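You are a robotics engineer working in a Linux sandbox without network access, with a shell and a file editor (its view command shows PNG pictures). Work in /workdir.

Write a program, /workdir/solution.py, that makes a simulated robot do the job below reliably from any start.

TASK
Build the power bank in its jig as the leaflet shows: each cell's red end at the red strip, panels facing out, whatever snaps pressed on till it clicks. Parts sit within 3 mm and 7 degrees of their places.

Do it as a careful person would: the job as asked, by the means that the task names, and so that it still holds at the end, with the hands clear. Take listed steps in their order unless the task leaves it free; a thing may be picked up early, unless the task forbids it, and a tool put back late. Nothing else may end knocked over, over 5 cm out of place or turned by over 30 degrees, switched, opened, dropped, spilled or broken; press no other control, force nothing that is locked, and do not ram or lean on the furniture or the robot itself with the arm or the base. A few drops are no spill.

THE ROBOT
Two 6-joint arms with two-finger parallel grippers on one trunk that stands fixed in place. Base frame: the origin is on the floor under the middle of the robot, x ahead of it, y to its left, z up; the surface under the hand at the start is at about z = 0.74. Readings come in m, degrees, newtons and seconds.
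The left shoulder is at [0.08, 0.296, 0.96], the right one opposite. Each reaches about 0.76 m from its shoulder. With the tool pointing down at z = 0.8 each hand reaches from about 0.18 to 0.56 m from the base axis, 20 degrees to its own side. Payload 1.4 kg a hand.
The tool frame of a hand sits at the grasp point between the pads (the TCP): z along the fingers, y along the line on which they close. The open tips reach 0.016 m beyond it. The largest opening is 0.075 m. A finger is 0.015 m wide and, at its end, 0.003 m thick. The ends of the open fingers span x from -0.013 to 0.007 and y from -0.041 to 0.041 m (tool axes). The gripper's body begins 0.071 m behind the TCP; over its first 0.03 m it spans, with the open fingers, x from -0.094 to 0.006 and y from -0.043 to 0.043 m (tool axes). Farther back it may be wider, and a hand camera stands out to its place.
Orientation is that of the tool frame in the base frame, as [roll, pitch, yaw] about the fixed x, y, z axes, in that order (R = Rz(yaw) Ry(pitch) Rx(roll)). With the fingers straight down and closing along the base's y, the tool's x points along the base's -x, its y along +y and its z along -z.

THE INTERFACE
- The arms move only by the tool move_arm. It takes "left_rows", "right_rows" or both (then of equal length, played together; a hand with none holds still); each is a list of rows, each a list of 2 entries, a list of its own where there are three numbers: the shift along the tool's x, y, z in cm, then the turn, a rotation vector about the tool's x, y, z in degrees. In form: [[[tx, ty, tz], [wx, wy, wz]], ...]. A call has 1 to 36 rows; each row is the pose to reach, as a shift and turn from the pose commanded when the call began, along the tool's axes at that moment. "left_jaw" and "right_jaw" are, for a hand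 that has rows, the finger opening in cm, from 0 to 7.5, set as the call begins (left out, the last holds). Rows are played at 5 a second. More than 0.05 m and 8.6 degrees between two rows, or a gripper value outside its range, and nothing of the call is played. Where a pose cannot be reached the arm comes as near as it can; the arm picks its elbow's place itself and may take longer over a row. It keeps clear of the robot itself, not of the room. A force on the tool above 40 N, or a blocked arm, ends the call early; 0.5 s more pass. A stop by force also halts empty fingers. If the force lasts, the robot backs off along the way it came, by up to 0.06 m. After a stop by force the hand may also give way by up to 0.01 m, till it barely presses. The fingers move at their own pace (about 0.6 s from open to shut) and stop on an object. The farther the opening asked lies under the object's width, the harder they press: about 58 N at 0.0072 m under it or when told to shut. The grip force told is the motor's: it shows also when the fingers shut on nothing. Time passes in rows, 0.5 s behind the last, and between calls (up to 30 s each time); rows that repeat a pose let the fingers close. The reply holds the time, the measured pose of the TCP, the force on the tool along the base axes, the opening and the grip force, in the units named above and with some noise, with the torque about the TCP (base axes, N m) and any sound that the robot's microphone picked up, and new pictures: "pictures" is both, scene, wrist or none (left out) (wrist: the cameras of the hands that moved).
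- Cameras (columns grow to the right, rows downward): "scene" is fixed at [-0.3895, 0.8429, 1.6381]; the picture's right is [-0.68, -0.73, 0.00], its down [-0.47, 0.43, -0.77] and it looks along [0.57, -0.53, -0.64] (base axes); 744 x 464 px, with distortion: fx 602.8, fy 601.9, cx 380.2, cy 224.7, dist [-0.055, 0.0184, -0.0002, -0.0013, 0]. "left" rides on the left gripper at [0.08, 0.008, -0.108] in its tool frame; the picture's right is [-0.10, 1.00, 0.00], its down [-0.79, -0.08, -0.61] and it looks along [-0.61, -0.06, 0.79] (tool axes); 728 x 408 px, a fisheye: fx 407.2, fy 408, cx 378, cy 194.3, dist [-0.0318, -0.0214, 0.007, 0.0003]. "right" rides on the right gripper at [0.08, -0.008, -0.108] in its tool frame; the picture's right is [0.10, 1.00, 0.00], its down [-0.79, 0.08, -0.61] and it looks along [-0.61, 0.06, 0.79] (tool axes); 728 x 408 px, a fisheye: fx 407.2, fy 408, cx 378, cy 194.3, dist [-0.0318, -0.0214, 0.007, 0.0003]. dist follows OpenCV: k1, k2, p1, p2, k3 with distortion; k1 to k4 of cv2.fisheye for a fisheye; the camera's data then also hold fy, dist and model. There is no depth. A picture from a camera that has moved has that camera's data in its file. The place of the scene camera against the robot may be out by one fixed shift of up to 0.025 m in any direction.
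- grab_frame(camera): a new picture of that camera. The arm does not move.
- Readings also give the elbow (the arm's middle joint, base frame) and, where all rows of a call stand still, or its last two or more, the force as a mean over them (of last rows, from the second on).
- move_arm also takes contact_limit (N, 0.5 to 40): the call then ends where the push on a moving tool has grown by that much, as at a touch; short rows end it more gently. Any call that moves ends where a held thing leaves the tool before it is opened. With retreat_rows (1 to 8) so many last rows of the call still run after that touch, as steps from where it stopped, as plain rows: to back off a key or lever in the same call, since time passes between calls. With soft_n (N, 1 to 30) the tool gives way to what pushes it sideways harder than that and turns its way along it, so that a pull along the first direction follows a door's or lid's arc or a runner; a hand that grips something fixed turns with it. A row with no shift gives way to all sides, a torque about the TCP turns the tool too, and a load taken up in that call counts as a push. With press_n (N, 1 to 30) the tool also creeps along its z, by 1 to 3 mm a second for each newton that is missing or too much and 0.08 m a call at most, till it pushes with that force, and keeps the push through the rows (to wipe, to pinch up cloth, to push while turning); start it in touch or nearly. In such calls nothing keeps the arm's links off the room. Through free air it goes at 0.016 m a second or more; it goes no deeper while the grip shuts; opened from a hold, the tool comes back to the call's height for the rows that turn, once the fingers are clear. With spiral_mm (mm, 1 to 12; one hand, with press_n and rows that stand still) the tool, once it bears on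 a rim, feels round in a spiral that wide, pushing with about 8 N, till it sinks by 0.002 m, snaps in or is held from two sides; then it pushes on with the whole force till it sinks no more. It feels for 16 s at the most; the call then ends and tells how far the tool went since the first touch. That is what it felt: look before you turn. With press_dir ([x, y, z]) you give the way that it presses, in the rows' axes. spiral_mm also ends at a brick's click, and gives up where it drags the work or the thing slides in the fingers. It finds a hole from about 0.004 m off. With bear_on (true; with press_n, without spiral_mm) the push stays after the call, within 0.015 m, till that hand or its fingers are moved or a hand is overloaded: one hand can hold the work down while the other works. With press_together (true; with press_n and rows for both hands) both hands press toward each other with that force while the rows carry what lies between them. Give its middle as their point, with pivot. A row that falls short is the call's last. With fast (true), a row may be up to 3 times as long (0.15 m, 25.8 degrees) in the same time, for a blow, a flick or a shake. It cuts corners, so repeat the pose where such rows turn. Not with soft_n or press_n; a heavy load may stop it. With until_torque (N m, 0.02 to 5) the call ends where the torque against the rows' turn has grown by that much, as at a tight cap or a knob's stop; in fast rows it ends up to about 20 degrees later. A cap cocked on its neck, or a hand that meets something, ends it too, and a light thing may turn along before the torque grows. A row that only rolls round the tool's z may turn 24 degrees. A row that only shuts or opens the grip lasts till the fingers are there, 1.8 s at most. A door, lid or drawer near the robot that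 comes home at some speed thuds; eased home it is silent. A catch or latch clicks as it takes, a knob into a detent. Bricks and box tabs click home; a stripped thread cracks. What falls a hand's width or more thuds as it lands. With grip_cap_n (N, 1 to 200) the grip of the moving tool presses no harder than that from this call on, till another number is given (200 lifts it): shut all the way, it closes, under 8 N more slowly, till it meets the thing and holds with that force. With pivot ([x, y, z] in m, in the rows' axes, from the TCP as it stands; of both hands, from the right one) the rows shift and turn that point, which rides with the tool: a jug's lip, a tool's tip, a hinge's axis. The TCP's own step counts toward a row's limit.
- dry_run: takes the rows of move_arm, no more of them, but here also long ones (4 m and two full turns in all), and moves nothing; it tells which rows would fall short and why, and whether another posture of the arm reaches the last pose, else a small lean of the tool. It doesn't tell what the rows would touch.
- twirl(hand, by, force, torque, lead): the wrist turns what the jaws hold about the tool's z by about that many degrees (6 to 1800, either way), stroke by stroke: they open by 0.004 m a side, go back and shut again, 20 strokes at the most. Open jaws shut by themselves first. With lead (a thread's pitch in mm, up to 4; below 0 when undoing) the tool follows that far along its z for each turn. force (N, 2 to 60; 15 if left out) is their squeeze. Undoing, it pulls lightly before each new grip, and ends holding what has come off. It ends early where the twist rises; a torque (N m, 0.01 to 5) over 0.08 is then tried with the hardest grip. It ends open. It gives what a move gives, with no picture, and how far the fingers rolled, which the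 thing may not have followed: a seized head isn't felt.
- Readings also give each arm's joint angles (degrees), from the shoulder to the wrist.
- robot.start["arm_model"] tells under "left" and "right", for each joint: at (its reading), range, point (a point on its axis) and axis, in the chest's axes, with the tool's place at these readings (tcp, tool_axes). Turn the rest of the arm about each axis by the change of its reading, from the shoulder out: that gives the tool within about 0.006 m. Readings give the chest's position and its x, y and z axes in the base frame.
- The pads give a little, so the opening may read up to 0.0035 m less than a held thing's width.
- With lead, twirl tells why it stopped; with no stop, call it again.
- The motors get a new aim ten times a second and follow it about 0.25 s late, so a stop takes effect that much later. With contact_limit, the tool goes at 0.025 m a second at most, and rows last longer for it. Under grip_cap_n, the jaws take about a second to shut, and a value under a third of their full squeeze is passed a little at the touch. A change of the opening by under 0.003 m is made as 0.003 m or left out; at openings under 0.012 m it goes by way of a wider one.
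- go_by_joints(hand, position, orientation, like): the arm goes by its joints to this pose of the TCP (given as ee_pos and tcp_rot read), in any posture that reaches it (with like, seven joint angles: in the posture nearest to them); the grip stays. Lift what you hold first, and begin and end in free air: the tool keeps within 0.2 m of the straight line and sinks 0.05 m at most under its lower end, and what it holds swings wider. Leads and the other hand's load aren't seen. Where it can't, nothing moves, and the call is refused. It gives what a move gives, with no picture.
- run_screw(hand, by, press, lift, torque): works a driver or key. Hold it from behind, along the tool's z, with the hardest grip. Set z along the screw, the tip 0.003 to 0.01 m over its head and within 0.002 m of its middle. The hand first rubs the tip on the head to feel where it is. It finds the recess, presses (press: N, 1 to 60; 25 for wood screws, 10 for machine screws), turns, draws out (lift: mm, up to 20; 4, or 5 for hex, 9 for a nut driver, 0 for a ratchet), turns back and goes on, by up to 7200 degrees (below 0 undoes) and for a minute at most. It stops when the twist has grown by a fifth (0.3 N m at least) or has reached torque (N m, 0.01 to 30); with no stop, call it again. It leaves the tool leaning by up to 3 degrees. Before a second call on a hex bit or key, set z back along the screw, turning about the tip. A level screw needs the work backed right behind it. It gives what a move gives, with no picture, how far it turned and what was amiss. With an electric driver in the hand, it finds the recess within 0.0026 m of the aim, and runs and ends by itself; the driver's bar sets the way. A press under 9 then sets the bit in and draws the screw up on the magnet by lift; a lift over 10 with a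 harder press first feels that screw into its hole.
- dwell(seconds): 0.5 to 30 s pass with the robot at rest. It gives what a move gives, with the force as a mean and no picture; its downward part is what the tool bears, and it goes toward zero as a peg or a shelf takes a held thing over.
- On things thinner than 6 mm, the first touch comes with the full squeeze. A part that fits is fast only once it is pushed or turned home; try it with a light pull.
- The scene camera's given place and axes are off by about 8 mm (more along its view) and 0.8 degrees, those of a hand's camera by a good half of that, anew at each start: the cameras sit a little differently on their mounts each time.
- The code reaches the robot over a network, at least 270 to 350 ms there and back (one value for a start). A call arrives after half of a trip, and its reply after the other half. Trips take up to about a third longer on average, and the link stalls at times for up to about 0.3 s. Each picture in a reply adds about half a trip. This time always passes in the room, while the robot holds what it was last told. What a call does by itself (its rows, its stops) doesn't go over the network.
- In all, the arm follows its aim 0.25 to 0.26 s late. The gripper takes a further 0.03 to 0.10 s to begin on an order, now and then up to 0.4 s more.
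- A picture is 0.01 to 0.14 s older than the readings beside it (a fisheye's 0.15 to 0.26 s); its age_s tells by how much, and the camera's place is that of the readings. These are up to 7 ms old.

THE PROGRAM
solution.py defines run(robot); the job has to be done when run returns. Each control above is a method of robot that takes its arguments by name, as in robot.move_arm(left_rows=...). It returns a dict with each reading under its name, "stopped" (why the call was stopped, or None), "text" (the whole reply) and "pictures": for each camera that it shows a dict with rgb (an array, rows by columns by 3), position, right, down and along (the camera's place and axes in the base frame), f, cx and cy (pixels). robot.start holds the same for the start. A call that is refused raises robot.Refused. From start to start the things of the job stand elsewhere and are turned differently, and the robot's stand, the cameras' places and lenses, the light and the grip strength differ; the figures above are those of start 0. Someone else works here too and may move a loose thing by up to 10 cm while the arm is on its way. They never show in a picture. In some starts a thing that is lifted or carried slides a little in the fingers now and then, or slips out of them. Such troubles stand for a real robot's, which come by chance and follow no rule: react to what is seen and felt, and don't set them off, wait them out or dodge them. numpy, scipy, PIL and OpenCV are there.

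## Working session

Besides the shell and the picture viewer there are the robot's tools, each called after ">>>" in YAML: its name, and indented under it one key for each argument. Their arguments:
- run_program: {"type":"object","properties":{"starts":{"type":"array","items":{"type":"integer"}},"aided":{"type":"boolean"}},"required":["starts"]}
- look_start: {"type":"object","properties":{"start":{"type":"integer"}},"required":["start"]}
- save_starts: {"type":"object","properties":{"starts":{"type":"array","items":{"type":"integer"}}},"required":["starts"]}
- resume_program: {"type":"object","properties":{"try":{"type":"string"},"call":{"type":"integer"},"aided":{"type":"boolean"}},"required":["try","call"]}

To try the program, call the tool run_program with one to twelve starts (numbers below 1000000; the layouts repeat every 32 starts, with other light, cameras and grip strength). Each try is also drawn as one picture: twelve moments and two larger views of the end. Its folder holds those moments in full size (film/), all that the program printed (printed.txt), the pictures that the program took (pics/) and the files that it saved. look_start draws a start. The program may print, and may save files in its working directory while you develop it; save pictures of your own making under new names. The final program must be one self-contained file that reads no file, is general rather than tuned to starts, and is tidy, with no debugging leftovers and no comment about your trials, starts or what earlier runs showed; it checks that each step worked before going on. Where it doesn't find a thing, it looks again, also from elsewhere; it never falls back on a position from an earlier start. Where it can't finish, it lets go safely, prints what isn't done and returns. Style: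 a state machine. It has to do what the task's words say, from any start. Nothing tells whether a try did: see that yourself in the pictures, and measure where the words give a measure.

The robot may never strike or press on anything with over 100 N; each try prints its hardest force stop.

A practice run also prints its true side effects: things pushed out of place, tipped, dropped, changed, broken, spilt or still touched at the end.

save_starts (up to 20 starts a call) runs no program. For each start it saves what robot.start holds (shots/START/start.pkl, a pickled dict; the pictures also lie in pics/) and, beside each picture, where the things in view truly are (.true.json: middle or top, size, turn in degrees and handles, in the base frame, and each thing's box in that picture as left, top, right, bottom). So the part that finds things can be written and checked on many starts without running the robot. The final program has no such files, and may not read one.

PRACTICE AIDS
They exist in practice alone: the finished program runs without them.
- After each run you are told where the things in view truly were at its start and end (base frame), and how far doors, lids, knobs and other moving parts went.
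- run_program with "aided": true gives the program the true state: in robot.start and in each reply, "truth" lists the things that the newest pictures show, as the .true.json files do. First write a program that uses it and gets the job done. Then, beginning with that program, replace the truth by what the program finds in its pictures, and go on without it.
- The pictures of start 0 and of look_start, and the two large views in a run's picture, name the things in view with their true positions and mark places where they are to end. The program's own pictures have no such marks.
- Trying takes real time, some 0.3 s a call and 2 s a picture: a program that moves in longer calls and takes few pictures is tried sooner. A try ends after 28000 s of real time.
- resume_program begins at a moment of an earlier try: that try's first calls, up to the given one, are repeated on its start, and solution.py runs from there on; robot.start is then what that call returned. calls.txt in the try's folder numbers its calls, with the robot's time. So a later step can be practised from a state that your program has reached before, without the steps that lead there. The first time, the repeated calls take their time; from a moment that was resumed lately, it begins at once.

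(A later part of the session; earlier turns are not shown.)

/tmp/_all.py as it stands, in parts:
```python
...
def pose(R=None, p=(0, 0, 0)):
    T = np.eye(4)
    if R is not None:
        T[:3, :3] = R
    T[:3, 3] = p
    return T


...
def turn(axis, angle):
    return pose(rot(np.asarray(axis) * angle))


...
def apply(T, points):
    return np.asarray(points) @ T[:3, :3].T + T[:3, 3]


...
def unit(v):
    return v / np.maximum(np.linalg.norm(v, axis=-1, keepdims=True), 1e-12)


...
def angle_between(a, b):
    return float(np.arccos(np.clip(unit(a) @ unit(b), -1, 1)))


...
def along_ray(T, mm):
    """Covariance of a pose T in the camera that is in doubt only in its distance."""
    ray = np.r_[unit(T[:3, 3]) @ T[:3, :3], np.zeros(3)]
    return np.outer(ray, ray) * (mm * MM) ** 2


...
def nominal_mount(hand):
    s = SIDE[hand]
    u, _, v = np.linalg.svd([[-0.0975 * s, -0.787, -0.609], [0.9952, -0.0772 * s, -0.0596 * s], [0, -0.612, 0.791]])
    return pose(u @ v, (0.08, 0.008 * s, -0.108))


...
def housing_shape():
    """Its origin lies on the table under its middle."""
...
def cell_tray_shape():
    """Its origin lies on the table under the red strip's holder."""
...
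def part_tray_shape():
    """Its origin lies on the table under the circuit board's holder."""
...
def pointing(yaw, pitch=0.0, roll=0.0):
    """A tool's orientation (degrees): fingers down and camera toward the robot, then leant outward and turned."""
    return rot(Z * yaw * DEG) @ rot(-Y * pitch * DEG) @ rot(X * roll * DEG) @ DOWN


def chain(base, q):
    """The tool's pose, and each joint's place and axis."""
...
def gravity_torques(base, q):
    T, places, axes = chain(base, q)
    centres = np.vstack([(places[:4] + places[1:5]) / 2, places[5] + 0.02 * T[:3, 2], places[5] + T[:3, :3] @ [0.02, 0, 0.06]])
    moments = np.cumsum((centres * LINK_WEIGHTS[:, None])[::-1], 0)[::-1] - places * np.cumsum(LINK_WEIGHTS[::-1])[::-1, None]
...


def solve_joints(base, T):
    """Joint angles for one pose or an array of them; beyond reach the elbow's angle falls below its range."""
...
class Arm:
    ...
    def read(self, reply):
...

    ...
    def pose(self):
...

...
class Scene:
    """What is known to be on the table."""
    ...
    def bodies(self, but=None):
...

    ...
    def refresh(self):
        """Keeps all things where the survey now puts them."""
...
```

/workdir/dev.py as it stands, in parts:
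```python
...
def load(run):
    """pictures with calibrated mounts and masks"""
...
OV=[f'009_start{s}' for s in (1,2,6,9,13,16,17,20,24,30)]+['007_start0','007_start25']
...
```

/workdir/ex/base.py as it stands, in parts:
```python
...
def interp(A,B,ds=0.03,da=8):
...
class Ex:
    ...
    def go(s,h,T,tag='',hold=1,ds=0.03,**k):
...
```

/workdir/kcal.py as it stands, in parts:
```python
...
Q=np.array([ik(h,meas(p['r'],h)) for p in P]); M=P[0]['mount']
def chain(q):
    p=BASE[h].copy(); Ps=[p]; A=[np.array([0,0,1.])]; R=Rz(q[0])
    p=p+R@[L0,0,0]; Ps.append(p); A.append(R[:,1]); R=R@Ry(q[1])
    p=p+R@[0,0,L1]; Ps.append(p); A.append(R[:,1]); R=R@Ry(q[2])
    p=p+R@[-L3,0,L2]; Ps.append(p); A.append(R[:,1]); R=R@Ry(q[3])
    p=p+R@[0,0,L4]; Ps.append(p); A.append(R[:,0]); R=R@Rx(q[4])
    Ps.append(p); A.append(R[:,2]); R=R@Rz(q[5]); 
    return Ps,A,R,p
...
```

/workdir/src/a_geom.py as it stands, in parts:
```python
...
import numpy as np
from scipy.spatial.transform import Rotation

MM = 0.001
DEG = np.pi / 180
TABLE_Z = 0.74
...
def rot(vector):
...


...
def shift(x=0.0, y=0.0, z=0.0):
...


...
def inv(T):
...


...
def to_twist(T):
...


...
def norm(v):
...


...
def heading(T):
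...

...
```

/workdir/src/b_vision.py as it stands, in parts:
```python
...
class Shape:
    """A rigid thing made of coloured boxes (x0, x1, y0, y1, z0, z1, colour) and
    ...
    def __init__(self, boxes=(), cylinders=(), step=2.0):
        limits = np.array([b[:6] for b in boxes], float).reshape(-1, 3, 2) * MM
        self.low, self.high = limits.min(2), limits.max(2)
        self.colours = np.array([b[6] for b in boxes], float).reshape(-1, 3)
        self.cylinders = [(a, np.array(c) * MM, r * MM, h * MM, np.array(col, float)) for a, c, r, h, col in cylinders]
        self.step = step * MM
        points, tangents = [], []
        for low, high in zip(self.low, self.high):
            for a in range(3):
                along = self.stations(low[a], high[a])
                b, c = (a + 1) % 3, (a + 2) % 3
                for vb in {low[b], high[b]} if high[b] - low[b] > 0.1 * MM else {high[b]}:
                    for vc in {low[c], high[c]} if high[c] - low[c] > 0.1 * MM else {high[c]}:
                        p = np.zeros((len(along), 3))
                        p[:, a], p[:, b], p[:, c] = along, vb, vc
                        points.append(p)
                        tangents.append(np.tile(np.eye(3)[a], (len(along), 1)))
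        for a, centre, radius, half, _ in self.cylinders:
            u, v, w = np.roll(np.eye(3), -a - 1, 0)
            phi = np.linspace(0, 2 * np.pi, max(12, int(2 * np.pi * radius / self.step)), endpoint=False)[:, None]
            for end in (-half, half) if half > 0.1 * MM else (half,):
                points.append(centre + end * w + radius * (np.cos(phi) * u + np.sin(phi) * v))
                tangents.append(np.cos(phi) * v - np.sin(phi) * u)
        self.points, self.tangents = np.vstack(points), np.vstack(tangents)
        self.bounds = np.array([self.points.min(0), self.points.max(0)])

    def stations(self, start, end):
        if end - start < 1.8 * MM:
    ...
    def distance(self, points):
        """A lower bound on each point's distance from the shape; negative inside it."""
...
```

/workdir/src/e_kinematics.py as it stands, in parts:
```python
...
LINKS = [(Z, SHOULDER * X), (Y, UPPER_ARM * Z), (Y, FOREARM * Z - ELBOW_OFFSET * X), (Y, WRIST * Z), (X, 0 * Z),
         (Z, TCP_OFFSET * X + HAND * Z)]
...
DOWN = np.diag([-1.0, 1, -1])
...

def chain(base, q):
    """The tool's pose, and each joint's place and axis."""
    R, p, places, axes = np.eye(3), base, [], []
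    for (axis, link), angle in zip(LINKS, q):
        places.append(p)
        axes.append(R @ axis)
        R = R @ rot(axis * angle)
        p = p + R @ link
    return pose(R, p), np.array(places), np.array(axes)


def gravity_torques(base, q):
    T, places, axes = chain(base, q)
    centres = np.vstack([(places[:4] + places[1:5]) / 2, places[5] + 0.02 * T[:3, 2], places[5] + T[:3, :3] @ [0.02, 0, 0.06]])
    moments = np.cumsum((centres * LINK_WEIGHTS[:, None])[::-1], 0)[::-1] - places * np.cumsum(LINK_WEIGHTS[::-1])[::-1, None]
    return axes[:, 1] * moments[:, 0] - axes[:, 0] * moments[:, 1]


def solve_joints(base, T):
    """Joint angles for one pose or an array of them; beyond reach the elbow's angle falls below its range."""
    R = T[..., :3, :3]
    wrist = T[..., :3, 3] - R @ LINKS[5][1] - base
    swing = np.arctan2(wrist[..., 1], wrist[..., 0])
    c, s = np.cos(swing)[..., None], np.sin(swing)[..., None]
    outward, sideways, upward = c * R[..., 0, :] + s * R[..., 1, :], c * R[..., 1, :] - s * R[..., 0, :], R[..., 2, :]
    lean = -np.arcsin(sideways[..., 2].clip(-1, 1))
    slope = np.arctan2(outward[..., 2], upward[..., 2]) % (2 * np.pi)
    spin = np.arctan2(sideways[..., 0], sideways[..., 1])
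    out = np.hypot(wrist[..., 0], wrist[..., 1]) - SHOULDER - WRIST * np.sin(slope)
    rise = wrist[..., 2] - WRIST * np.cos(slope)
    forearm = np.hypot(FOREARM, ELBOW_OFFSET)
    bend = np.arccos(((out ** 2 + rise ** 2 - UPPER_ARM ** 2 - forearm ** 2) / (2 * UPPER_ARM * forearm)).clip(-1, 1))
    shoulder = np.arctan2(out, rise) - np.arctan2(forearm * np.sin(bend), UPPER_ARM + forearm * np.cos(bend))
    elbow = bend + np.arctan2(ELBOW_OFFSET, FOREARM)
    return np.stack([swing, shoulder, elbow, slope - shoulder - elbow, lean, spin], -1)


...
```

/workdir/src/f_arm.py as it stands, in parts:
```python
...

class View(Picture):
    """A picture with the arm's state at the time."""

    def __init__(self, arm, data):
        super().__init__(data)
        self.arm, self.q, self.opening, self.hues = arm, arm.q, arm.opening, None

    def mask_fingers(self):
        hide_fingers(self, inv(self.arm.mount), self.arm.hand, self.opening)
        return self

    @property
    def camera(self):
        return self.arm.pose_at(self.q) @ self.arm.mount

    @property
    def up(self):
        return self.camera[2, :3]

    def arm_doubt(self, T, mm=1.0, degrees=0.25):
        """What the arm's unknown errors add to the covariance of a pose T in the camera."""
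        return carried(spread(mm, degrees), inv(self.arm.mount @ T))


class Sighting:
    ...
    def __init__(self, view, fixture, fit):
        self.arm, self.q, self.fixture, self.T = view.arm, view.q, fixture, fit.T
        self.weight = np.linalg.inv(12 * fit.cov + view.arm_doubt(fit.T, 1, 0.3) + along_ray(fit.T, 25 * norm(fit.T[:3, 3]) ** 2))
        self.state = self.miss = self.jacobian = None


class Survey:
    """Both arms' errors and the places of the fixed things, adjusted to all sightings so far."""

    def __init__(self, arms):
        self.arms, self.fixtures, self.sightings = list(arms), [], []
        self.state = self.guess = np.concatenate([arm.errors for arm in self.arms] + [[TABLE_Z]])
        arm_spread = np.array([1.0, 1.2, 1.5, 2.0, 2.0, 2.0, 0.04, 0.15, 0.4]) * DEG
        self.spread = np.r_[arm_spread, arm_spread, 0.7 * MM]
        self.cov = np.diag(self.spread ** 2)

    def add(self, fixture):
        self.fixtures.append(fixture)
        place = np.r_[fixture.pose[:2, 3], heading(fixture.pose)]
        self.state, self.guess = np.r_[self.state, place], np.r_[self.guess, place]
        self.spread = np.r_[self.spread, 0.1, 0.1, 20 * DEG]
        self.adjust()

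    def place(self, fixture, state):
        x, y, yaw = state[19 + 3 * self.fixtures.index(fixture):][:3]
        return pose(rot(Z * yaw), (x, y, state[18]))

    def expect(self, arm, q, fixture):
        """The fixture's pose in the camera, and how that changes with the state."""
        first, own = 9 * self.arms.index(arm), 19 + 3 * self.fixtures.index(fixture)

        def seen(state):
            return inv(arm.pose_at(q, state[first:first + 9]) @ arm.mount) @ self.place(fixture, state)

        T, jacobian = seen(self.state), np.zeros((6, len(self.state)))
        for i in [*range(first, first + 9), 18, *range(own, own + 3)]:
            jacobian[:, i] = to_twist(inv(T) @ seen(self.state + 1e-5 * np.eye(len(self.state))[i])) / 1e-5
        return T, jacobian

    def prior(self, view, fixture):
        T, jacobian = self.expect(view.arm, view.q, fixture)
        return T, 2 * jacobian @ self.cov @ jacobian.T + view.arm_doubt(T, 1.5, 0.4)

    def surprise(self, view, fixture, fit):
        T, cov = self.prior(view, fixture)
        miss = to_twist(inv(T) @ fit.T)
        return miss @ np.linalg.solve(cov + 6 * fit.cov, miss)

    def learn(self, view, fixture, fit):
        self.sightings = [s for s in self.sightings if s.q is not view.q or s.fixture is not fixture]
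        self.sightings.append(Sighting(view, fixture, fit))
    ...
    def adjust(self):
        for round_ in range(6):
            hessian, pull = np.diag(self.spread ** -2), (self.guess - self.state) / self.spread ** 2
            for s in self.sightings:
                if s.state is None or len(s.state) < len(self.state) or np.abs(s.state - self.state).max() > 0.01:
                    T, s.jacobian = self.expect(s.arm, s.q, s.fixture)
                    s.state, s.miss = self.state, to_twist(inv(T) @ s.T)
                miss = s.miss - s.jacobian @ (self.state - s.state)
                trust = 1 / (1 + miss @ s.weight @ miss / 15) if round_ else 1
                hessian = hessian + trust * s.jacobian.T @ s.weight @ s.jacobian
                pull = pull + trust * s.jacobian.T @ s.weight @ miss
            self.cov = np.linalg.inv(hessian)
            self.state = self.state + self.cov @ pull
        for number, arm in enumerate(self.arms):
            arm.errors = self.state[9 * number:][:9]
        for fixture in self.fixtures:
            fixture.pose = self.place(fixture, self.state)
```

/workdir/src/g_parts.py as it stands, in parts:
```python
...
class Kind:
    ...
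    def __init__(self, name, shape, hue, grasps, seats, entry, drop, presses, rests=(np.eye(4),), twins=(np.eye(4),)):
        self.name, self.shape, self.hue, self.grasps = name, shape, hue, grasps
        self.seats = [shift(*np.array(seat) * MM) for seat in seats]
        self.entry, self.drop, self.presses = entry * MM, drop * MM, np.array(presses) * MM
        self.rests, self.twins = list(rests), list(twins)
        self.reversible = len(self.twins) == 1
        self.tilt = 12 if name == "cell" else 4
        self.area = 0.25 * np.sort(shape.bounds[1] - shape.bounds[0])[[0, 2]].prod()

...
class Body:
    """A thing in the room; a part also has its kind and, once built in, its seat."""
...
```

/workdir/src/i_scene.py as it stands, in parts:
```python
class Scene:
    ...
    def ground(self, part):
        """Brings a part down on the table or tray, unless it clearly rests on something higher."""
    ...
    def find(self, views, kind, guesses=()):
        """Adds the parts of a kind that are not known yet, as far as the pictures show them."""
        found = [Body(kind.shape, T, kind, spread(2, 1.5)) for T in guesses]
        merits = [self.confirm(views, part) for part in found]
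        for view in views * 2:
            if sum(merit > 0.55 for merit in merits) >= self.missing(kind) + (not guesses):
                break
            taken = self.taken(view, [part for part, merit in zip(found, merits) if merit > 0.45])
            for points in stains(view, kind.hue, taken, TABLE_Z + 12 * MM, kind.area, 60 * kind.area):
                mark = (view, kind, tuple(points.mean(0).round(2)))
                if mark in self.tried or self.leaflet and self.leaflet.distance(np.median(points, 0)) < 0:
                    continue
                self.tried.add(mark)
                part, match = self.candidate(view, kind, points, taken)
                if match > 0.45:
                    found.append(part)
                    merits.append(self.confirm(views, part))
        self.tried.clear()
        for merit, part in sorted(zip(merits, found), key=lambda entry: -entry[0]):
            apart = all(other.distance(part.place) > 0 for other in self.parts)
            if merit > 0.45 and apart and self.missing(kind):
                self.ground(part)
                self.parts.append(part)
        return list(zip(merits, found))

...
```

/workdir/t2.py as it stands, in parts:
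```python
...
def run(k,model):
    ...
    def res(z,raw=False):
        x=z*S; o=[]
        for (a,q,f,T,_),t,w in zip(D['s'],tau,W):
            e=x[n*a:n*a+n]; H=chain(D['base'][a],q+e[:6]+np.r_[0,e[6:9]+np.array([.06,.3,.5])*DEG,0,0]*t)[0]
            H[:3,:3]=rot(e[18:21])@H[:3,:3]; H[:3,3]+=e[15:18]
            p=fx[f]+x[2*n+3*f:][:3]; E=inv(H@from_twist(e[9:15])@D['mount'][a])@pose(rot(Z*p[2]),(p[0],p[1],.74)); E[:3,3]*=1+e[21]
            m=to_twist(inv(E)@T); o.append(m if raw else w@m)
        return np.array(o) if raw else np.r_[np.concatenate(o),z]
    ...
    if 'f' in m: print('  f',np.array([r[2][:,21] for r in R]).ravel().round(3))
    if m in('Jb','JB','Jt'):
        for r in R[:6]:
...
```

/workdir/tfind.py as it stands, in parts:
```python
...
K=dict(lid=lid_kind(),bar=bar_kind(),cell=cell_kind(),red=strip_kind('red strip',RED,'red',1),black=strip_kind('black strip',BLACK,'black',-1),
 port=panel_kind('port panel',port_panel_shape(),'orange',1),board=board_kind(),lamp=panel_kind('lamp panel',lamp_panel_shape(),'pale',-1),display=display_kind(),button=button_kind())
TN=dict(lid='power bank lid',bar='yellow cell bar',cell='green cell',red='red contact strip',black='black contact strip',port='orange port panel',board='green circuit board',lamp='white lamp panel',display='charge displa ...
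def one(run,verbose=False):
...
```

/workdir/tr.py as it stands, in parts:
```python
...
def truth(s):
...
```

```bash
cd /workdir; export OMP_NUM_THREADS=1 OPENBLAS_NUM_THREADS=1; python3 - <<'E'
s=open('t2.py').read()
s=s.replace("H[:3,:3]=rot(e[18:21])@H[:3,:3]; H[:3,3]+=e[15:18]","H[:3,:3]=rot(e[18:21])@H[:3,:3]; H[:3,3]+=e[15:18]+(np.cross(e[18:21],H[:3,3]-D['base'][a]) if 'R' in model else 0)")
s=s[:s.index("    if m in(")]+'''    E=np.vstack([r[2] for r in R]); sc=np.r_[[1/DEG]*9,[1e3]*3,[1/DEG]*3,[1e3]*3,[1/DEG]*3,100]
    print('  mean',(E.mean(0)*sc).round(1)); print('  sd  ',(E.std(0)*sc).round(1))
    if m=='JBRb':
        b=np.array([.06,.3,.96]); q=solve_joints(b,pose(pointing(0),(.42,.3,.8))); N=chain(b,q)[0]
        o=[]
        for e in E:
            H=chain(b,q+e[:6]+np.r_[0,e[6:9]+np.array([.06,.3,.5])*DEG,0,0]*gravity_torques(b,q))[0]; d=H[:3,3]-N[:3,3]+np.cross(e[18:21],H[:3,3]-b); o.append(np.r_[d,d+e[15:18]])
        print((np.mean(o,0)*1e3).round(1),(np.std(o,0)*1e3).round(1))
'''
open('t2.py','w').write(s)
E
python3 t2.py JBRb JTb >/tmp/o1 & python3 t2.py JBb Jbf >/tmp/o2; wait; cat /tmp/o1 /tmp/o2
```

```text
JBRb [11, 11, 12, 13, 16, 14, 15, 13, 24, 12, 9, 6] 156 [1.25 0.93 1.08 0.25 0.15 0.14]
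  mean [-0.   0.  -1.1 -0.2  0.  -0.4 -0.  -0.  -0.  -0.   0.  -0.   0.  -0.  -0.   0.2  0.6 -1.  -0.  -1.   0.  -0. ]
  sd   [0.3 0.4 0.8 1.4 1.4 2.4 0.  0.  0.1 0.  0.  0.  0.  0.  0.  8.9 2.6 2.7 0.1 0.4 0.3 0. ]
[ 1.9 -0.4  2.6  2.1  0.2  1.6] [10.7  3.2  2.4  2.   1.   0.7]
JTb [15, 16, 11, 18, 21, 20, 23, 15, 24, 22, 12, 8] 204 [1.28 0.99 1.44 0.22 0.23 0.15]
  mean [ 0.  -0.4 -0.9  0.   0.  -0.2 -0.  -0.1 -0.1 -0.   0.  -0.   0.  -0.8 -0.2  1.3  0.4  2.1  0.  -0.   0.  -0. ]
  sd   [0.5 0.5 0.8 1.4 1.4 1.4 0.  0.  0.1 0.  0.  0.  0.2 0.4 1.1 9.2 2.2 3.2 0.  0.  0.  0. ]
JBb [12, 14, 13, 16, 18, 16, 19, 13, 24, 17, 9, 6] 177 [1.21 0.98 1.45 0.21 0.18 0.12]
  mean [-0.  -0.3 -1.   0.1 -0.  -0.3 -0.  -0.1 -0.1 -0.  -0.   0.   0.  -0.  -0.   1.   0.6  1.7 -0.1 -0.8  0.2 -0. ]
  sd   [0.4 0.4 0.7 1.5 1.3 2.5 0.  0.  0.1 0.  0.  0.  0.  0.  0.  9.2 2.4 2.9 0.2 0.3 0.4 0. ]
Jbf [20, 27, 15, 36, 27, 27, 34, 24, 30, 35, 18, 13] 306 [1.33 0.93 1.89 0.3  0.35 0.15]
  f [-0.002 -0.001 -0.002 -0.001 -0.003 -0.007 -0.001 -0.004 -0.    -0.001 -0.    -0.002 -0.005  0.001 -0.001 -0.003  0.001 -0.002  0.001 -0.004  0.    -0.003  0.002 -0.001]
  mean [ 0.  -1.3 -0.9  0.   0.  -0.4 -0.  -0.  -0.  -0.  -0.  -0.   0.  -0.  -0.   2.5  0.5 -0.6 -0.  -0.   0.  -0.2]
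  sd   [0.5 0.3 0.8 1.4 1.4 2.4 0.  0.  0.1 0.  0.  0.  0.  0.  0.  9.2 2.8 3.3 0.  0.  0.  0.2]
```

```bash
cd /workdir; python3 - <<'E'
s=open('src/e_kinematics.py').read()
s=s.replace('''def chain(base, q):
    """The tool's pose, and each joint's place and axis."""
    R, p, places, axes = np.eye(3), base, [], []''','''def chain(q):
    """The tool's pose, and each joint's place and axis, as seen from the arm's base."""
    R, p, places, axes = np.eye(3), np.zeros(3), [], []''')
s=s.replace('''def gravity_torques(base, q):
    T, places, axes = chain(base, q)''','''def gravity_torques(q):
    T, places, axes = chain(q)''')
s=s.replace("def solve_joints(base, T):","def solve_joints(T):").replace(" - R @ LINKS[5][1] - base"," - R @ LINKS[5][1]")
open('src/e_kinematics.py','w').write(s)
s=open('src/f_arm.py').read()
s='''

# An arm's errors: six joint offsets, three links' sag per newton metre, and its base's tilt and shift.
USUAL_ERRORS = np.r_[np.array([0, 0, -1.1, -0.2, 0, 0, 0.06, 0.3, 0.5, 0, -1]) * DEG, np.zeros(3)]
ERROR_SPREAD = np.r_[np.array([0.6, 0.6, 1, 1.8, 1.8, 2.5, 0.03, 0.08, 0.15, 0.3, 0.5]) * DEG, np.full(3, 3 * MM)]
ERRORS = len(USUAL_ERRORS)


def flex(q, errors):
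    """By how much the links truly lie off the motors' angles."""
    return errors[:6] + np.r_[0, errors[6:9], 0, 0] * gravity_torques(q)


def stand(errors):
    return pose(rot(np.r_[errors[9:11], 0]), errors[11:])


def error_prior():
    """Mean and covariance of an arm's errors: they turn the hand by degrees, but largely cancel at the fingertips."""
    q = solve_joints(pose(DOWN, (0.36, 0, -0.16)))

    def tip(errors):
        return (stand(errors) @ chain(q + flex(q, errors))[0])[:3, 3]

    mixing = np.eye(ERRORS)
    mixing[11:, :11] = np.transpose([tip(USUAL_ERRORS) - tip(USUAL_ERRORS + 1e-5 * step) for step in mixing[:11]]) / 1e-5
    return USUAL_ERRORS + np.r_[np.zeros(11), chain(q)[0][:3, 3] - tip(USUAL_ERRORS)], (mixing * ERROR_SPREAD ** 2) @ mixing.T


class Arm:
    """One arm: its readings, the joint angles last commanded, and what has been learnt of its errors."""

    def __init__(self, hand, start):
        self.hand, self.side = hand, SIDE[hand]
        self.base = shift(*np.array(start["chest position"]).round(3) + [0.06, 0.3 * self.side, 0])
        self.errors = error_prior()[0]
        self.mount, self.wood = nominal_mount(hand), None
        self.holding, self.grasp = None, None
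        self.read(start)
        self.aim, self.jaw = self.q, self.opening

    def read(self, reply):
        R = Rotation.from_euler("xyz", reply[self.hand + "_tcp_rot"], degrees=True).as_matrix()
        self.q = solve_joints(inv(self.base) @ pose(R, reply[self.hand + "_ee_pos"]))
        self.opening = reply[self.hand + "_width"]

    def pose_at(self, q, errors=None):
        errors = self.errors if errors is None else errors
        return self.base @ stand(errors) @ chain(q + flex(q, errors))[0]

    def joints_for(self, T):
        q = solve_joints(inv(self.base @ stand(self.errors)) @ T)
        return q - flex(q - flex(q, self.errors), self.errors)

    def leeway(self, T):
        """The joints' leeway at one pose or an array of them."""
        sag = np.r_[0, self.errors[6:9] * [11, 4.6, 0], 0, 0]
        return leeway(solve_joints(inv(self.base @ stand(self.errors)) @ T) - self.errors[:6] - sag)

    @property
    def pose(self):
        return self.pose_at(self.q)

    def torques(self, q, force, point):
        """The joints' torques with which a point of the hand pushes with that force."""
        _, places, axes = chain(q)
        return np.cross(axes, point - self.base[:3, 3] - places) @ force


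'''+s[s.index('class View('):]
a=s.index('class Survey:'); b=s.index('    def prior(')
s=s[:a]+'''class Survey:
    """Both arms' errors and the places of the fixed things, adjusted to all sightings so far."""

    def __init__(self, arms):
        self.arms, self.fixtures, self.sightings = list(arms), [], []
        errors, cov = error_prior()
        self.state = self.guess = np.r_[errors, errors]
        self.cov = block_diag(cov, cov)
        self.belief = np.linalg.inv(self.cov)

    def add(self, fixture):
        self.fixtures.append(fixture)
        place = np.r_[fixture.pose[:2, 3], heading(fixture.pose)]
        self.state, self.guess = np.r_[self.state, place], np.r_[self.guess, place]
        self.belief = block_diag(self.belief, np.diag(np.array([0.1, 0.1, 20 * DEG]) ** -2))
        self.adjust()

    def entries(self, thing):
        if thing in self.arms:
            return ERRORS * self.arms.index(thing) + np.arange(ERRORS)
        return 2 * ERRORS + 3 * self.fixtures.index(thing) + np.arange(3)

    def place(self, fixture, state):
        x, y, yaw = state[self.entries(fixture)]
        return pose(rot(Z * yaw), (x, y, TABLE_Z))

    def expect(self, arm, q, fixture):
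        """The fixture's pose in the camera, and how that changes with the state."""
        def seen(state):
            return inv(arm.pose_at(q, state[self.entries(arm)]) @ arm.mount) @ self.place(fixture, state)

        T, jacobian = seen(self.state), np.zeros((6, len(self.state)))
        for i in np.r_[self.entries(arm), self.entries(fixture)]:
            jacobian[:, i] = to_twist(inv(T) @ seen(self.state + 1e-5 * np.eye(len(self.state))[i])) / 1e-5
        return T, jacobian

'''+s[b:]
s=s.replace("hessian, pull = np.diag(self.spread ** -2), (self.guess - self.state) / self.spread ** 2","hessian, pull = self.belief, self.belief @ (self.guess - self.state)")
s=s.replace('''        for number, arm in enumerate(self.arms):
            arm.errors = self.state[9 * number:][:9]''','''        for arm in self.arms:
            arm.errors = self.state[self.entries(arm)]''')
s=s.replace("np.linalg.inv(12 * fit.cov + view.arm_doubt(fit.T, 1, 0.3) + along_ray(fit.T, 25 * norm(fit.T[:3, 3]) ** 2))","np.linalg.inv(8 * fit.cov + view.arm_doubt(fit.T, 0.7, 0.2) + along_ray(fit.T, 12 * norm(fit.T[:3, 3]) ** 2))")
open('src/f_arm.py','w').write(s)
s=open('src/a_geom.py').read()
s=s.replace("from scipy.spatial","from scipy.linalg import block_diag\nfrom scipy.spatial")
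open('src/a_geom.py','w').write(s)
s=open('src/i_scene.py').read()
s=s.replace("                self.ground(part)\n","")
open('src/i_scene.py','w').write(s)
E
cat > t.py <<'E'
from tfind import *
import io,contextlib
for k in sys.argv[1:]:
    f=io.StringIO()
    with contextlib.redirect_stdout(f): S,V,tr=one(OV[int(k)])
    for p in S.parts: S.ground(p)
    d=np.array([min([p.place-x['centre'] for x in tr if x['name']==TN[n]],key=norm) for n in K for p in S.parts if p.kind is K[n]])*1e3
    sv=S.survey; r=np.array([(s.miss-s.jacobian@(sv.state-s.state)) for s in sv.sightings])
    print(OV[int(k)],S.housing.place[:2].round(3),round(heading(S.housing.pose)/DEG,1),len(sv.sightings),'mean',d.mean(0).round(0),'sd',d.std(0).round(1),'res',(np.sqrt((r**2).mean(0))*np.r_[[1e3]*3,[1/DEG]*3]).round(1),[x for x in f.getvalue().split(' | ') if 'F' in x or 'MISS' in x],flush=True)
    pickle.dump(dict(h=S.housing.pose,trays=[t.pose for t in S.trays],parts=[(n,p.pose) for n in K for p in S.parts if p.kind is K[n]]),open(f'/tmp/sc{k}.pkl','wb'))
E
export OMP_NUM_THREADS=1 OPENBLAS_NUM_THREADS=1; python3 t.py 0 1 2 3 4 5 & python3 t.py 6 7 8 9 10 11; wait
```

```text
009_start17 [ 0.469 -0.01 ] -90.0 19 mean [-2. -0. -1.] sd [1.6 1.8 2.1] res [1.2 1.  1.2 0.2 0.1 0.1] []
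009_start1 [0.469 0.09 ] -90.0 18 mean [-2.  0. -1.] sd [1.5 0.7 2.7] res [0.8 0.6 0.8 0.2 0.1 0.1] []
009_start20 [0.519 0.089] -90.3 16 mean [-1. -1. -1.] sd [1.8 1.1 2.2] res [1.5 1.  1.1 0.1 0.2 0.1] ['lamp(0s) +56/2F']
009_start2 [0.469 0.04 ] -90.1 20 mean [-2. -1. -1.] sd [1.4 0.9 2.1] res [1.3 1.1 1.2 0.3 0.2 0.1] ['lamp(10s) -40/4 -40/4 -38/4 -34/7F -18/35F MISSING']
009_start24 [0.419 0.09 ] -90.2 19 mean [-3. -0. -2.] sd [2.2 1.2 2.8] res [1.8 0.9 1.2 0.2 0.2 0.1] []
009_start6 [0.521 0.04 ] -89.9 16 mean [-1. -1. -1.] sd [2.7 0.8 2.4] res [1.2 0.8 0.9 0.2 0.2 0.1] ['port(4s) +45/3 -43/11 -23/28F', 'lamp(10s) +50/8F -35/584F']
009_start30 [0.42 0.09] -90.1 19 mean [-1.  0. -1.] sd [1.2 0.8 2.4] res [1.2 1.  1.1 0.2 0.1 0.1] []
009_start9 [0.52  0.039] -90.0 18 mean [-1. -1. -1.] sd [1.6 1.1 1.9] res [1.6 1.  1.2 0.2 0.1 0.2] ['port(1s) +58/3F']
007_start0 [0.418 0.09 ] -89.9 16 mean [-3. -1. -1.] sd [1.2 0.8 2.7] res [1.1 0.8 1.  0.2 0.2 0.1] ['display(7s) -44/9 MISSING']
009_start13 [ 0.469 -0.01 ] -89.7 21 mean [-2.  0. -1.] sd [2.2 0.8 2.6] res [1.1 0.9 1.1 0.3 0.2 0.2] []
007_start25 [ 0.418 -0.01 ] -90.1 16 mean [-3. -0. -0.] sd [1.4 0.9 3.9] res [0.9 0.6 0.8 0.2 0.1 0.1] ['port(3s) +47/25F -33/14F']
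009_start16 [ 0.418 -0.01 ] -89.7 21 mean [-3. -0. -1.] sd [3.2 1.2 2.5] res [1.1 0.9 0.8 0.2 0.2 0.1] ['port(2s) +50/3F']
```

```bash
cd /workdir; cat > src/j_plan.py <<'E'


# ---------------------------------------------------------------- choosing a hand and a grasp

def hand_surface():
    """Points on the shut hand in the tool's axes, and the way each moves along y as the hand opens."""
    points, sides = [], []
    for z in np.array([16, 13, 10, 6, 2, -4, -11, -18, -25, -33, -43, -53, -66]) * MM:
        back = np.interp(-z, np.r_[-FINGER_BACK[:, 2], 0.07], np.r_[FINGER_BACK[:, 0], -0.06])
        thickness = np.interp(-z, np.r_[-TIP, -FINGER_OUTER[:, 2]], np.r_[2.6 * MM, FINGER_OUTER[:, 1]])
        for x in np.linspace(back, 6.8 * MM, 4):
            points += [(x, side * y, z) for side in BOTH for y in (0, thickness)]
            sides += [-1, -1, 1, 1]
    body = [(x, y, z) for x in np.linspace(-94, 6, 5) for y in np.linspace(-46, 46, 5) for z in (-71, -101)]
    camera = [(80 + x, y, -108 + z) for x in (-18, 18) for y in (-26, 0, 26) for z in (-25, 8)]
    return np.vstack([points, np.array(body + camera) * MM]), np.r_[sides, np.zeros(len(body + camera))]


HAND_POINTS, HAND_SIDES = hand_surface()
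CHEST = Body(Shape([(-200, 135, -420, 420, 880, 975, BLACK)], step=200), np.eye(4))
ROOMY = 8 * MM
LEAST_LEEWAY = 2.5 * DEG


def hand_points(T, opening):
    """The hand's surface for one pose or an array of them."""
    local = HAND_POINTS + np.multiply.outer(opening, np.outer(HAND_SIDES / 2, Y))
    return local @ np.swapaxes(T[..., :3, :3], -1, -2) + T[..., None, :3, 3]


def clearance(points, bodies):
    """For each set of points, how near it comes to the table or to any of the bodies, up to ROOMY."""
    gaps = np.minimum(points[..., 2].min(1) - TABLE_Z, ROOMY)
    for body in bodies:
        corners = apply(body.pose, body.shape.corners)
        sets, near = np.nonzero(((points > corners.min(0) - ROOMY) & (points < corners.max(0) + ROOMY)).all(2))
        if len(sets):
            np.minimum.at(gaps, sets, body.distance(points[sets, near]))
    return gaps


def reach_costs(arm, T):
    room = arm.leeway(T)
    return np.where(room > LEAST_LEEWAY, np.maximum(0, 1 - room / (14 * DEG)) ** 2, np.inf)


def crowding(arm, T, openings, bodies, least, costs=0.0):
    """The cost of each pose of the hand for its nearness to the joints' limits and to other things."""
    costs = costs + reach_costs(arm, T)
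    usable = np.flatnonzero(np.isfinite(costs))
    gaps = clearance(hand_points(T[usable], openings[usable]), [*bodies, CHEST])
    costs[usable] += np.where(gaps > least, (np.maximum(0, least + 4 * MM - gaps) / (3 * MM)) ** 2, np.inf)
    return costs


def upright(kind, T):
    """A round part's pose with its z as near to upward as it goes."""
    if kind.axle is None:
        return T
    axle = T[:3, :3] @ kind.axle
    if abs(axle[2]) > 0.95:
        return T
    spins = T @ np.array([turn(kind.axle, angle) for angle in np.arange(0, 360, 2) * DEG])
    return spins[(spins[:, 2, :3] @ kind.crest).argmax()]


def rolled(T, angle):
    """Tool poses leant sideways about their pads."""
    pads, axes = T[:, :3, 3] + 11 * MM * T[:, :3, 2], unit(np.cross(T[:, :3, 1], Z))
    R, leant = Rotation.from_rotvec(axes * angle).as_matrix(), T.copy()
    leant[:, :3, :3] = R @ T[:, :3, :3]
    leant[:, :3, 3] = pads - 11 * MM * leant[:, :3, 2]
    return leant


def pick_costs(arm, kind, T, bodies, wanted):
    """For each wanted grasp of a part lying at T: the least cost, and the tool's pose and opening that give it."""
    grasps, part = kind.grasps, Body(kind.shape, T)
    straight = T @ grasps.poses
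    costs, poses, openings = np.full(len(straight), np.inf), straight.copy(), grasps.widths.copy()
    wanted = wanted & (straight[:, 2, 2] < -0.55)
    for roll in sorted(np.arange(-kind.roll, kind.roll + 1, 5), key=abs):
        for play, price in ((14 * MM, 0), (8 * MM, 0.4)):
            price += (roll / 18) ** 2
            chosen = np.flatnonzero(wanted & (costs > price))
            tool, opening = rolled(straight[chosen], roll * DEG), grasps.widths[chosen] + play
            cost = crowding(arm, tool, opening, [*bodies, part], 0.3 * MM, price)
            cost += reach_costs(arm, shift(z=25 * MM) @ tool)
            better = cost < costs[chosen]
            costs[chosen[better]], poses[chosen[better]] = cost[better], tool[better]
            openings[chosen[better]] = opening[better]
    return costs + grasps.costs, poses, openings


def put_costs(arm, grasps, widths, goal, bodies, drop):
    """For each grasp, the cost of bringing the part to the goal and letting it go a little above it."""
    tool = shift(z=drop) @ goal @ grasps
    steep = np.where(tool[:, 2, 2] < -0.55, (1 + tool[:, 2, 2]) * 3, np.inf)
    return crowding(arm, tool, widths + 1 * MM, bodies, -0.6 * MM, steep) + reach_costs(arm, shift(z=25 * MM) @ tool)


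class Carry:
    """One pick and put: by which arm, with which grasp, and where the part is to go."""

    def __init__(self, cost=np.inf, arm=None, index=0, pick=None, opening=0.0, goal=None):
        self.cost, self.arm, self.index, self.pick, self.opening, self.goal = cost, arm, index, pick, opening, goal


def cheapest(carries):
    return min(carries, key=lambda carry: carry.cost, default=Carry())


class Planner:
    """Finds the easiest way to bring a part to its seat, by way of the table where one grasp won't do."""

    def __init__(self, scene, part, seat):
        self.scene, self.part, self.kind, self.arms = scene, part, part.kind, scene.survey.arms
        self.bodies = scene.bodies(part) + [scene.leaflet] * bool(scene.leaflet)
        self.goals = [scene.housing.pose @ seat @ twin for twin in self.kind.twins]
        self.seating = {arm: self.costs_to(arm, self.goals, self.kind.drop) for arm in self.arms}

    def costs_to(self, arm, goals, drop):
        grasps = self.kind.grasps
        return np.array([put_costs(arm, grasps.poses, grasps.widths, goal, self.bodies, drop) for goal in goals])

    def best(self, T, arm, goals, costs):
        """The best carry from T, given what it costs to bring each grasp to each goal."""
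        picks, poses, openings = pick_costs(arm, self.kind, upright(self.kind, T), self.bodies, np.isfinite(costs).any(0))
        goal, index = np.unravel_index((costs + picks).argmin(), costs.shape)
        return Carry(costs[goal, index] + picks[index], arm, index, poses[index], openings[index], goals[goal])

    def direct(self, T, arms):
        return cheapest(self.best(T, arm, self.goals, self.seating[arm]) for arm in arms)
E
python3 - <<'E'
s=open('/workdir/src/b_vision.py').read()
s=s.replace('''        self.bounds = np.array([self.points.min(0), self.points.max(0)])
''','''        self.bounds = np.array([self.points.min(0), self.points.max(0)])
        self.corners = np.array(np.meshgrid(*self.bounds.T)).reshape(3, -1).T
''')
open('/workdir/src/b_vision.py','w').write(s)
s=open('/workdir/src/g_parts.py').read()
s=s.replace('''        self.tilt = 12''','''        self.axle, self.crest = {"cell": (Y, Z), "button": (Z, -X)}.get(name, (None, None))
        self.roll = 25 if name in ("cell", "button", "display") else 55
        self.tilt = 12''')
open('/workdir/src/g_parts.py','w').write(s)
E
cat > tplan.py <<'E'
from tfind import *
from tr import truth
ST=pickle.load(open('shots/0/start.pkl','rb'))
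def tpose(t): return pose(rot(Z*t['yaw']*DEG),t['centre'])
def scene(s,hxy):
    arms=[Arm(h,ST) for h in SIDE]; S=Scene(arms); S.housing=Body(housing_shape(),pose(rot(-Z*np.pi/2),(*hxy,.74))); S.refresh()
    for t in truth(s):
        for k in K:
            if TN[k]==t['name']: S.parts.append(Body(K[k].shape,tpose(t),K[k])); S.parts[-1].t=t
    g=lambda k:[p for p in S.parts if p.kind is K[k]]
    for k,sh,d in (('red',cell_tray_shape(),0),('board',part_tray_shape(),0)):
        if g(k): T=g(k)[0].pose.copy(); T[2,3]=.74; S.trays.append(Body(sh,T))
    return S,g
if __name__=='__main__':
    for s in range(32):
        T=truth(s); g=lambda n:[(*np.round(t['centre'][:2],2).tolist(),int(t['yaw'])) for t in T if t['name']==n]
        print(s,'red',g('red contact strip'),'board',g('green circuit board'),'lid',g('power bank lid'),g('power bank shell'))
E
python3 tplan.py | tr -d '[]()' 
```

```text
0 red 0.58, 0.42, -80 board 0.29, -0.19, -101 lid 0.55, 0.03, -99 
1 red 0.58, 0.4, -90 board 0.37, -0.27, -68 lid 0.62, 0.12, -94 
2 red 0.59, 0.35, -91 board 0.51, -0.26, -105 lid 0.6, 0.05, -86 
3 red 0.53, 0.3, -90 board 0.44, -0.34, -96 lid 0.59, -0.0, -90 
4 red 0.53, 0.35, -88 board 0.41, -0.26, -93 lid 0.58, 0.02, -113 
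5 red 0.56, 0.38, -90 board 0.46, -0.3, -87 lid 0.59, 0.09, -72 
6 red 0.63, 0.35, -92 board 0.5, -0.29, -89 lid 0.72, 0.06, 86 
7 red 0.68, 0.44, -91 board 0.46, -0.19, -85 lid 0.64, 0.11, -93 
8 red 0.6, 0.39, -101 board 0.49, -0.18, -89 lid 0.59, 0.11, -96 
9 red 0.71, 0.36, -93 board 0.45, -0.24, -96 lid 0.68, 0.08, 105 
10 red 0.64, 0.33, -80 board 0.5, -0.32, -89 lid 0.62, -0.04, 87 
11 red 0.64, 0.43, -71 board 0.46, -0.22, -90 lid 0.64, 0.08, -103 
12 red 0.61, 0.38, -91 board 0.48, -0.22, -82 lid 0.62, 0.08, -89 
13 red 0.64, 0.33, -92 board 0.39, -0.3, -85 lid 0.6, 0.02, -96 
14 red 0.57, 0.41, -73 board 0.38, -0.31, -85 lid 0.6, 0.09, -109 
15 red 0.64, 0.38, -95 board 0.48, -0.31, -88 lid 0.64, 0.08, -93 
16 red 0.58, 0.3, -88 board 0.42, -0.31, -78 lid 0.58, -0.01, -82 
17 red 0.58, 0.3, -90 board 0.47, -0.31, -90 lid 0.62, -0.03, 88 
18 red 0.54, 0.3, -89 board 0.4, -0.32, -93 lid 0.54, 0.01, -90 
19 red 0.61, 0.27, -97 board 0.47, -0.32, -79 lid 0.6, -0.01, -110 
20 red 0.63, 0.4, -90 board 0.51, -0.22, -90 lid 0.66, 0.08, -116 
21 red 0.64, 0.4, -91 board 0.45, -0.26, -95 lid 0.74, 0.04, -92 
22 red 0.6, 0.3, -88 board 0.38, -0.38, -110 lid 0.6, -0.02, -98 
23 red 0.62, 0.31, -97 board 0.43, -0.31, -89 lid 0.64, 0.0, -112 
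24 red 0.55, 0.4, -88 board 0.44, -0.22, -91 lid 0.6, 0.1, 84 
25 red 0.53, 0.3, -90 board 0.38, -0.29, -85 lid 0.59, -0.01, -66 
26 red 0.64, 0.45, -111 board 0.46, -0.2, -91 lid 0.68, 0.11, -80 
27 red 0.58, 0.32, -95 board 0.47, -0.34, -102 lid 0.61, -0.06, 92 
28 red 0.53, 0.45, -90 board 0.41, -0.15, -89 lid 0.64, 0.22, -85 
29 red 0.58, 0.35, -72 board 0.44, -0.3, -77 lid 0.55, -0.0, -91 
30 red 0.55, 0.42, -89 board 0.32, -0.23, -105 lid 0.6, 0.08, 85 
31 red 0.64, 0.33, -93 board 0.45, -0.25, -102 lid 0.65, 0.04, -87 
```

```bash
cd /workdir; cat > t.py <<'E'
from tplan import *
KN={0:(.42,.09),1:(.47,.09),2:(.47,.04),6:(.52,.04),9:(.52,.04),13:(.47,-.01),16:(.42,-.01),17:(.47,-.01),20:(.52,.09),24:(.42,.09),25:(.42,-.01),30:(.42,.09)}
def hguess(s):
    if s in KN: return KN[s]
    T=truth(s); g=lambda n:[t['centre'] for t in T if t['name']==n][0]
    r,b,l=g('red contact strip'),g('green circuit board'),g('power bank lid')
    x=min(np.median([r[0]-.11,b[0]+.005,l[0]-.115]),l[0]-.095); y=np.median([r[1]-.31,b[1]+.31,l[1]])
    return min((.42,.47,.52),key=lambda v:abs(v-x)),min((-.01,.04,.09),key=lambda v:abs(v-y))
def desc(pl,c,T):
    if not np.isfinite(c.cost):
        return 'X'+''.join(a.hand[0] for a in pl.arms if np.isfinite(pl.seating[a]).any())
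    G=pl.kind.grasps.poses[c.index]; roll=angle_between((upright(pl.kind,T)@G)[:3,1],c.pick[:3,1])/DEG
    return f'{c.arm.hand[0]}{c.cost:.0f}'+(f'r{roll:.0f}' if roll>1 else '')
if __name__=='__main__':
  for s in map(int,sys.argv[1:]):
    S,g=scene(s,hguess(s)); o=[]; t=time.time()
    for k in ['red','black','cell','board','display','lamp','port','bar','lid','button']:
        l=[]
        for p,seat in zip(g(k),K[k].seats):
            pl=Planner(S,p,seat)
            if k=='cell' and (p.t['tilt'] or 1): l.append(''.join(a.hand[0] for a in pl.arms if np.isfinite(pl.seating[a]).any()))
            else: l.append(desc(pl,pl.direct(p.pose,pl.arms),p.pose))
            p.seat=seat; S.refresh()
        o.append(k[:3]+' '+','.join(l))
    print(s,hguess(s),' '.join(o),f'{time.time()-t:.0f}s',flush=True)
E
export OMP_NUM_THREADS=1 OPENBLAS_NUM_THREADS=1; python3 t.py `seq 0 15` >/tmp/o1 & python3 t.py `seq 16 31` >/tmp/o2; wait; cat /tmp/o1 /tmp/o2; cp t.py treach.py
```

```text
0 (0.42, 0.09) red l0r5 bla l0 cel lr,lr,lr,lr,lr,lr boa r1 dis r0 lam l0 por r0 bar r0,r1 lid l0r10 but r2 3s
1 (0.47, 0.09) red l0r5 bla l0 cel l,lr,lr,lr,lr,lr boa r1 dis r0 lam l0r5 por r0 bar r1,r2 lid l1r15 but l0 3s
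2 (0.47, 0.04) red l0r5 bla l0 cel lr,lr,lr,lr,lr,lr boa r1 dis r0 lam l3r20 por r0 bar r0,r1r10 lid l1r15 but Xlr 3s
3 (0.42, -0.01) red l0 bla l0 cel lr,lr,lr,lr,lr,lr boa r1 dis r0 lam r1 por r0 bar r0,r0 lid r2r15 but r1 3s
4 (0.42, 0.04) red l0 bla l0 cel lr,lr,lr,lr,lr,lr boa r1 dis r0 lam l1r5 por r0 bar r0,r0 lid l1r20 but r1 3s
5 (0.47, 0.09) red l0 bla l0 cel l,lr,lr,lr,lr,lr boa r1 dis r0 lam l2r20 por r0 bar r1,r2r5 lid l1r10 but r2 2s
6 (0.52, 0.04) red l1r15 bla l0r5 cel l,lr,lr,lr,lr,lr boa r1 dis r1 lam l3r20 por r0 bar r2r5,r4r15 lid l11r50 but r2r5 2s
7 (0.52, 0.09) red l2r25 bla l1r15 cel l,l,l,lr,lr,lr boa r2 dis l1 lam l0r5 por r1 bar r2,l8r25 lid l2r20 but Xl 2s
8 (0.47, 0.09) red l0r5 bla l0 cel l,lr,lr,lr,lr,lr boa r1 dis r0 lam l1r5 por r0 bar r1,r2r10 lid l1r10 but l1 2s
9 (0.52, 0.04) red l4r30 bla l2r20 cel l,lr,lr,lr,lr,lr boa r1 dis r1 lam l1r10 por r0 bar r1,r3 lid Xlr but Xlr 2s
10 (0.52, -0.01) red l2r15 bla l1r5 cel lr,lr,lr,lr,lr,lr boa r1 dis r0 lam r2 por r0 bar r1,r2r15 lid r10r40 but r2 2s
11 (0.52, 0.09) red l2r20 bla l1r10 cel l,l,l,lr,lr,lr boa r2 dis l1 lam l1r5 por r1 bar r2,Xl lid l2r25 but Xl 2s
12 (0.52, 0.09) red l1r10 bla l0 cel l,l,l,lr,lr,lr boa r2 dis r1 lam l1r10 por r1 bar r2r5,Xl lid l1r15 but l2 2s
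13 (0.47, -0.01) red l1r15 bla l0r5 cel lr,lr,lr,lr,lr,lr boa r1 dis r1 lam l1r15 por r0 bar r0,r0 lid l2r20 but r3 3s
14 (0.47, 0.09) red l0r5 bla l0 cel l,lr,lr,lr,lr,lr boa r1 dis r1 lam l1r15 por r0 bar r1,r2 lid l1r15 but l0 2s
15 (0.52, 0.09) red l1r15 bla l0r5 cel l,l,l,lr,lr,lr boa r2 dis r3r5 lam l3r20 por r1 bar r2,Xl lid l2r20 but l0 2s
16 (0.42, -0.01) red l0 bla l1 cel lr,lr,lr,lr,lr,lr boa r1 dis r2r5 lam r1 por r0 bar r0,r0 lid r1r15 but r0 5s
17 (0.47, -0.01) red l1r5 bla l0 cel lr,lr,lr,lr,lr,lr boa r1 dis r0 lam r1 por r0 bar r0,r0r5 lid r7r35 but r1 3s
18 (0.42, -0.01) red l0 bla l0 cel lr,lr,lr,lr,lr,lr boa r1 dis r0 lam r1 por r0 bar r0,r0 lid l1r10 but r0 4s
19 (0.47, -0.01) red l1r10 bla l0 cel lr,lr,lr,lr,lr,lr boa r1 dis r0 lam r1 por r0 bar r0,r0r5 lid r2r10 but l0 3s
20 (0.52, 0.09) red l1r15 bla l0r5 cel l,l,l,lr,lr,lr boa r2 dis r1 lam l2r15 por r1 bar r2r5,Xl lid l3r30 but Xl 3s
21 (0.52, 0.04) red l1r15 bla l0r5 cel l,lr,lr,lr,lr,lr boa r1 dis r2r5 lam l1r15 por r0 bar r1,r3 lid l11r45 but l0 3s
22 (0.47, -0.01) red l1r5 bla l0 cel lr,lr,lr,lr,lr,lr boa r1 dis r2 lam r1 por r0 bar r0,r0 lid r2r15 but r1 3s
23 (0.52, -0.01) red l2r10 bla l0 cel lr,lr,lr,lr,lr,lr boa r1 dis r0 lam l2r15 por r0 bar r1,r2 lid r3r15 but r3r5 2s
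24 (0.42, 0.09) red l0 bla l0 cel lr,lr,lr,lr,lr,lr boa r1 dis l0 lam l1r10 por r0 bar r0,r1 lid l0r10 but l0r5 3s
25 (0.42, -0.01) red l0 bla l0 cel lr,lr,lr,lr,lr,lr boa r1 dis r0 lam r1 por r0 bar r0,r0 lid r1r20 but r0 3s
26 (0.52, 0.09) red l2r15 bla l1r10 cel l,l,l,lr,lr,lr boa r2 dis l3r10 lam l1r10 por r1 bar r2,l10r40 lid l3r20 but l0 2s
27 (0.47, -0.01) red l1 bla l0 cel lr,lr,lr,lr,lr,lr boa r1 dis r0 lam r1 por r0 bar r0,r0r5 lid r2r20 but r1 3s
28 (0.42, 0.09) red l0 bla l0 cel lr,lr,lr,lr,lr,lr boa r1 dis r0 lam l0r5 por r0 bar r0,r1 lid l1r15 but r2 3s
29 (0.42, -0.01) red l0 bla l0 cel lr,lr,lr,lr,lr,lr boa r1 dis r0 lam r1 por r0 bar r0,r0 lid r1r10 but l0 4s
30 (0.42, 0.09) red l0 bla l0 cel lr,lr,lr,lr,lr,lr boa r1 dis r0 lam l0r5 por r0 bar r0,r1 lid l1r15 but r2 3s
31 (0.52, 0.04) red l1r15 bla l0r5 cel l,lr,lr,lr,lr,lr boa r1 dis r3r5 lam l2r10 por r0 bar r1,r3 lid l3r20 but r2 2s
```

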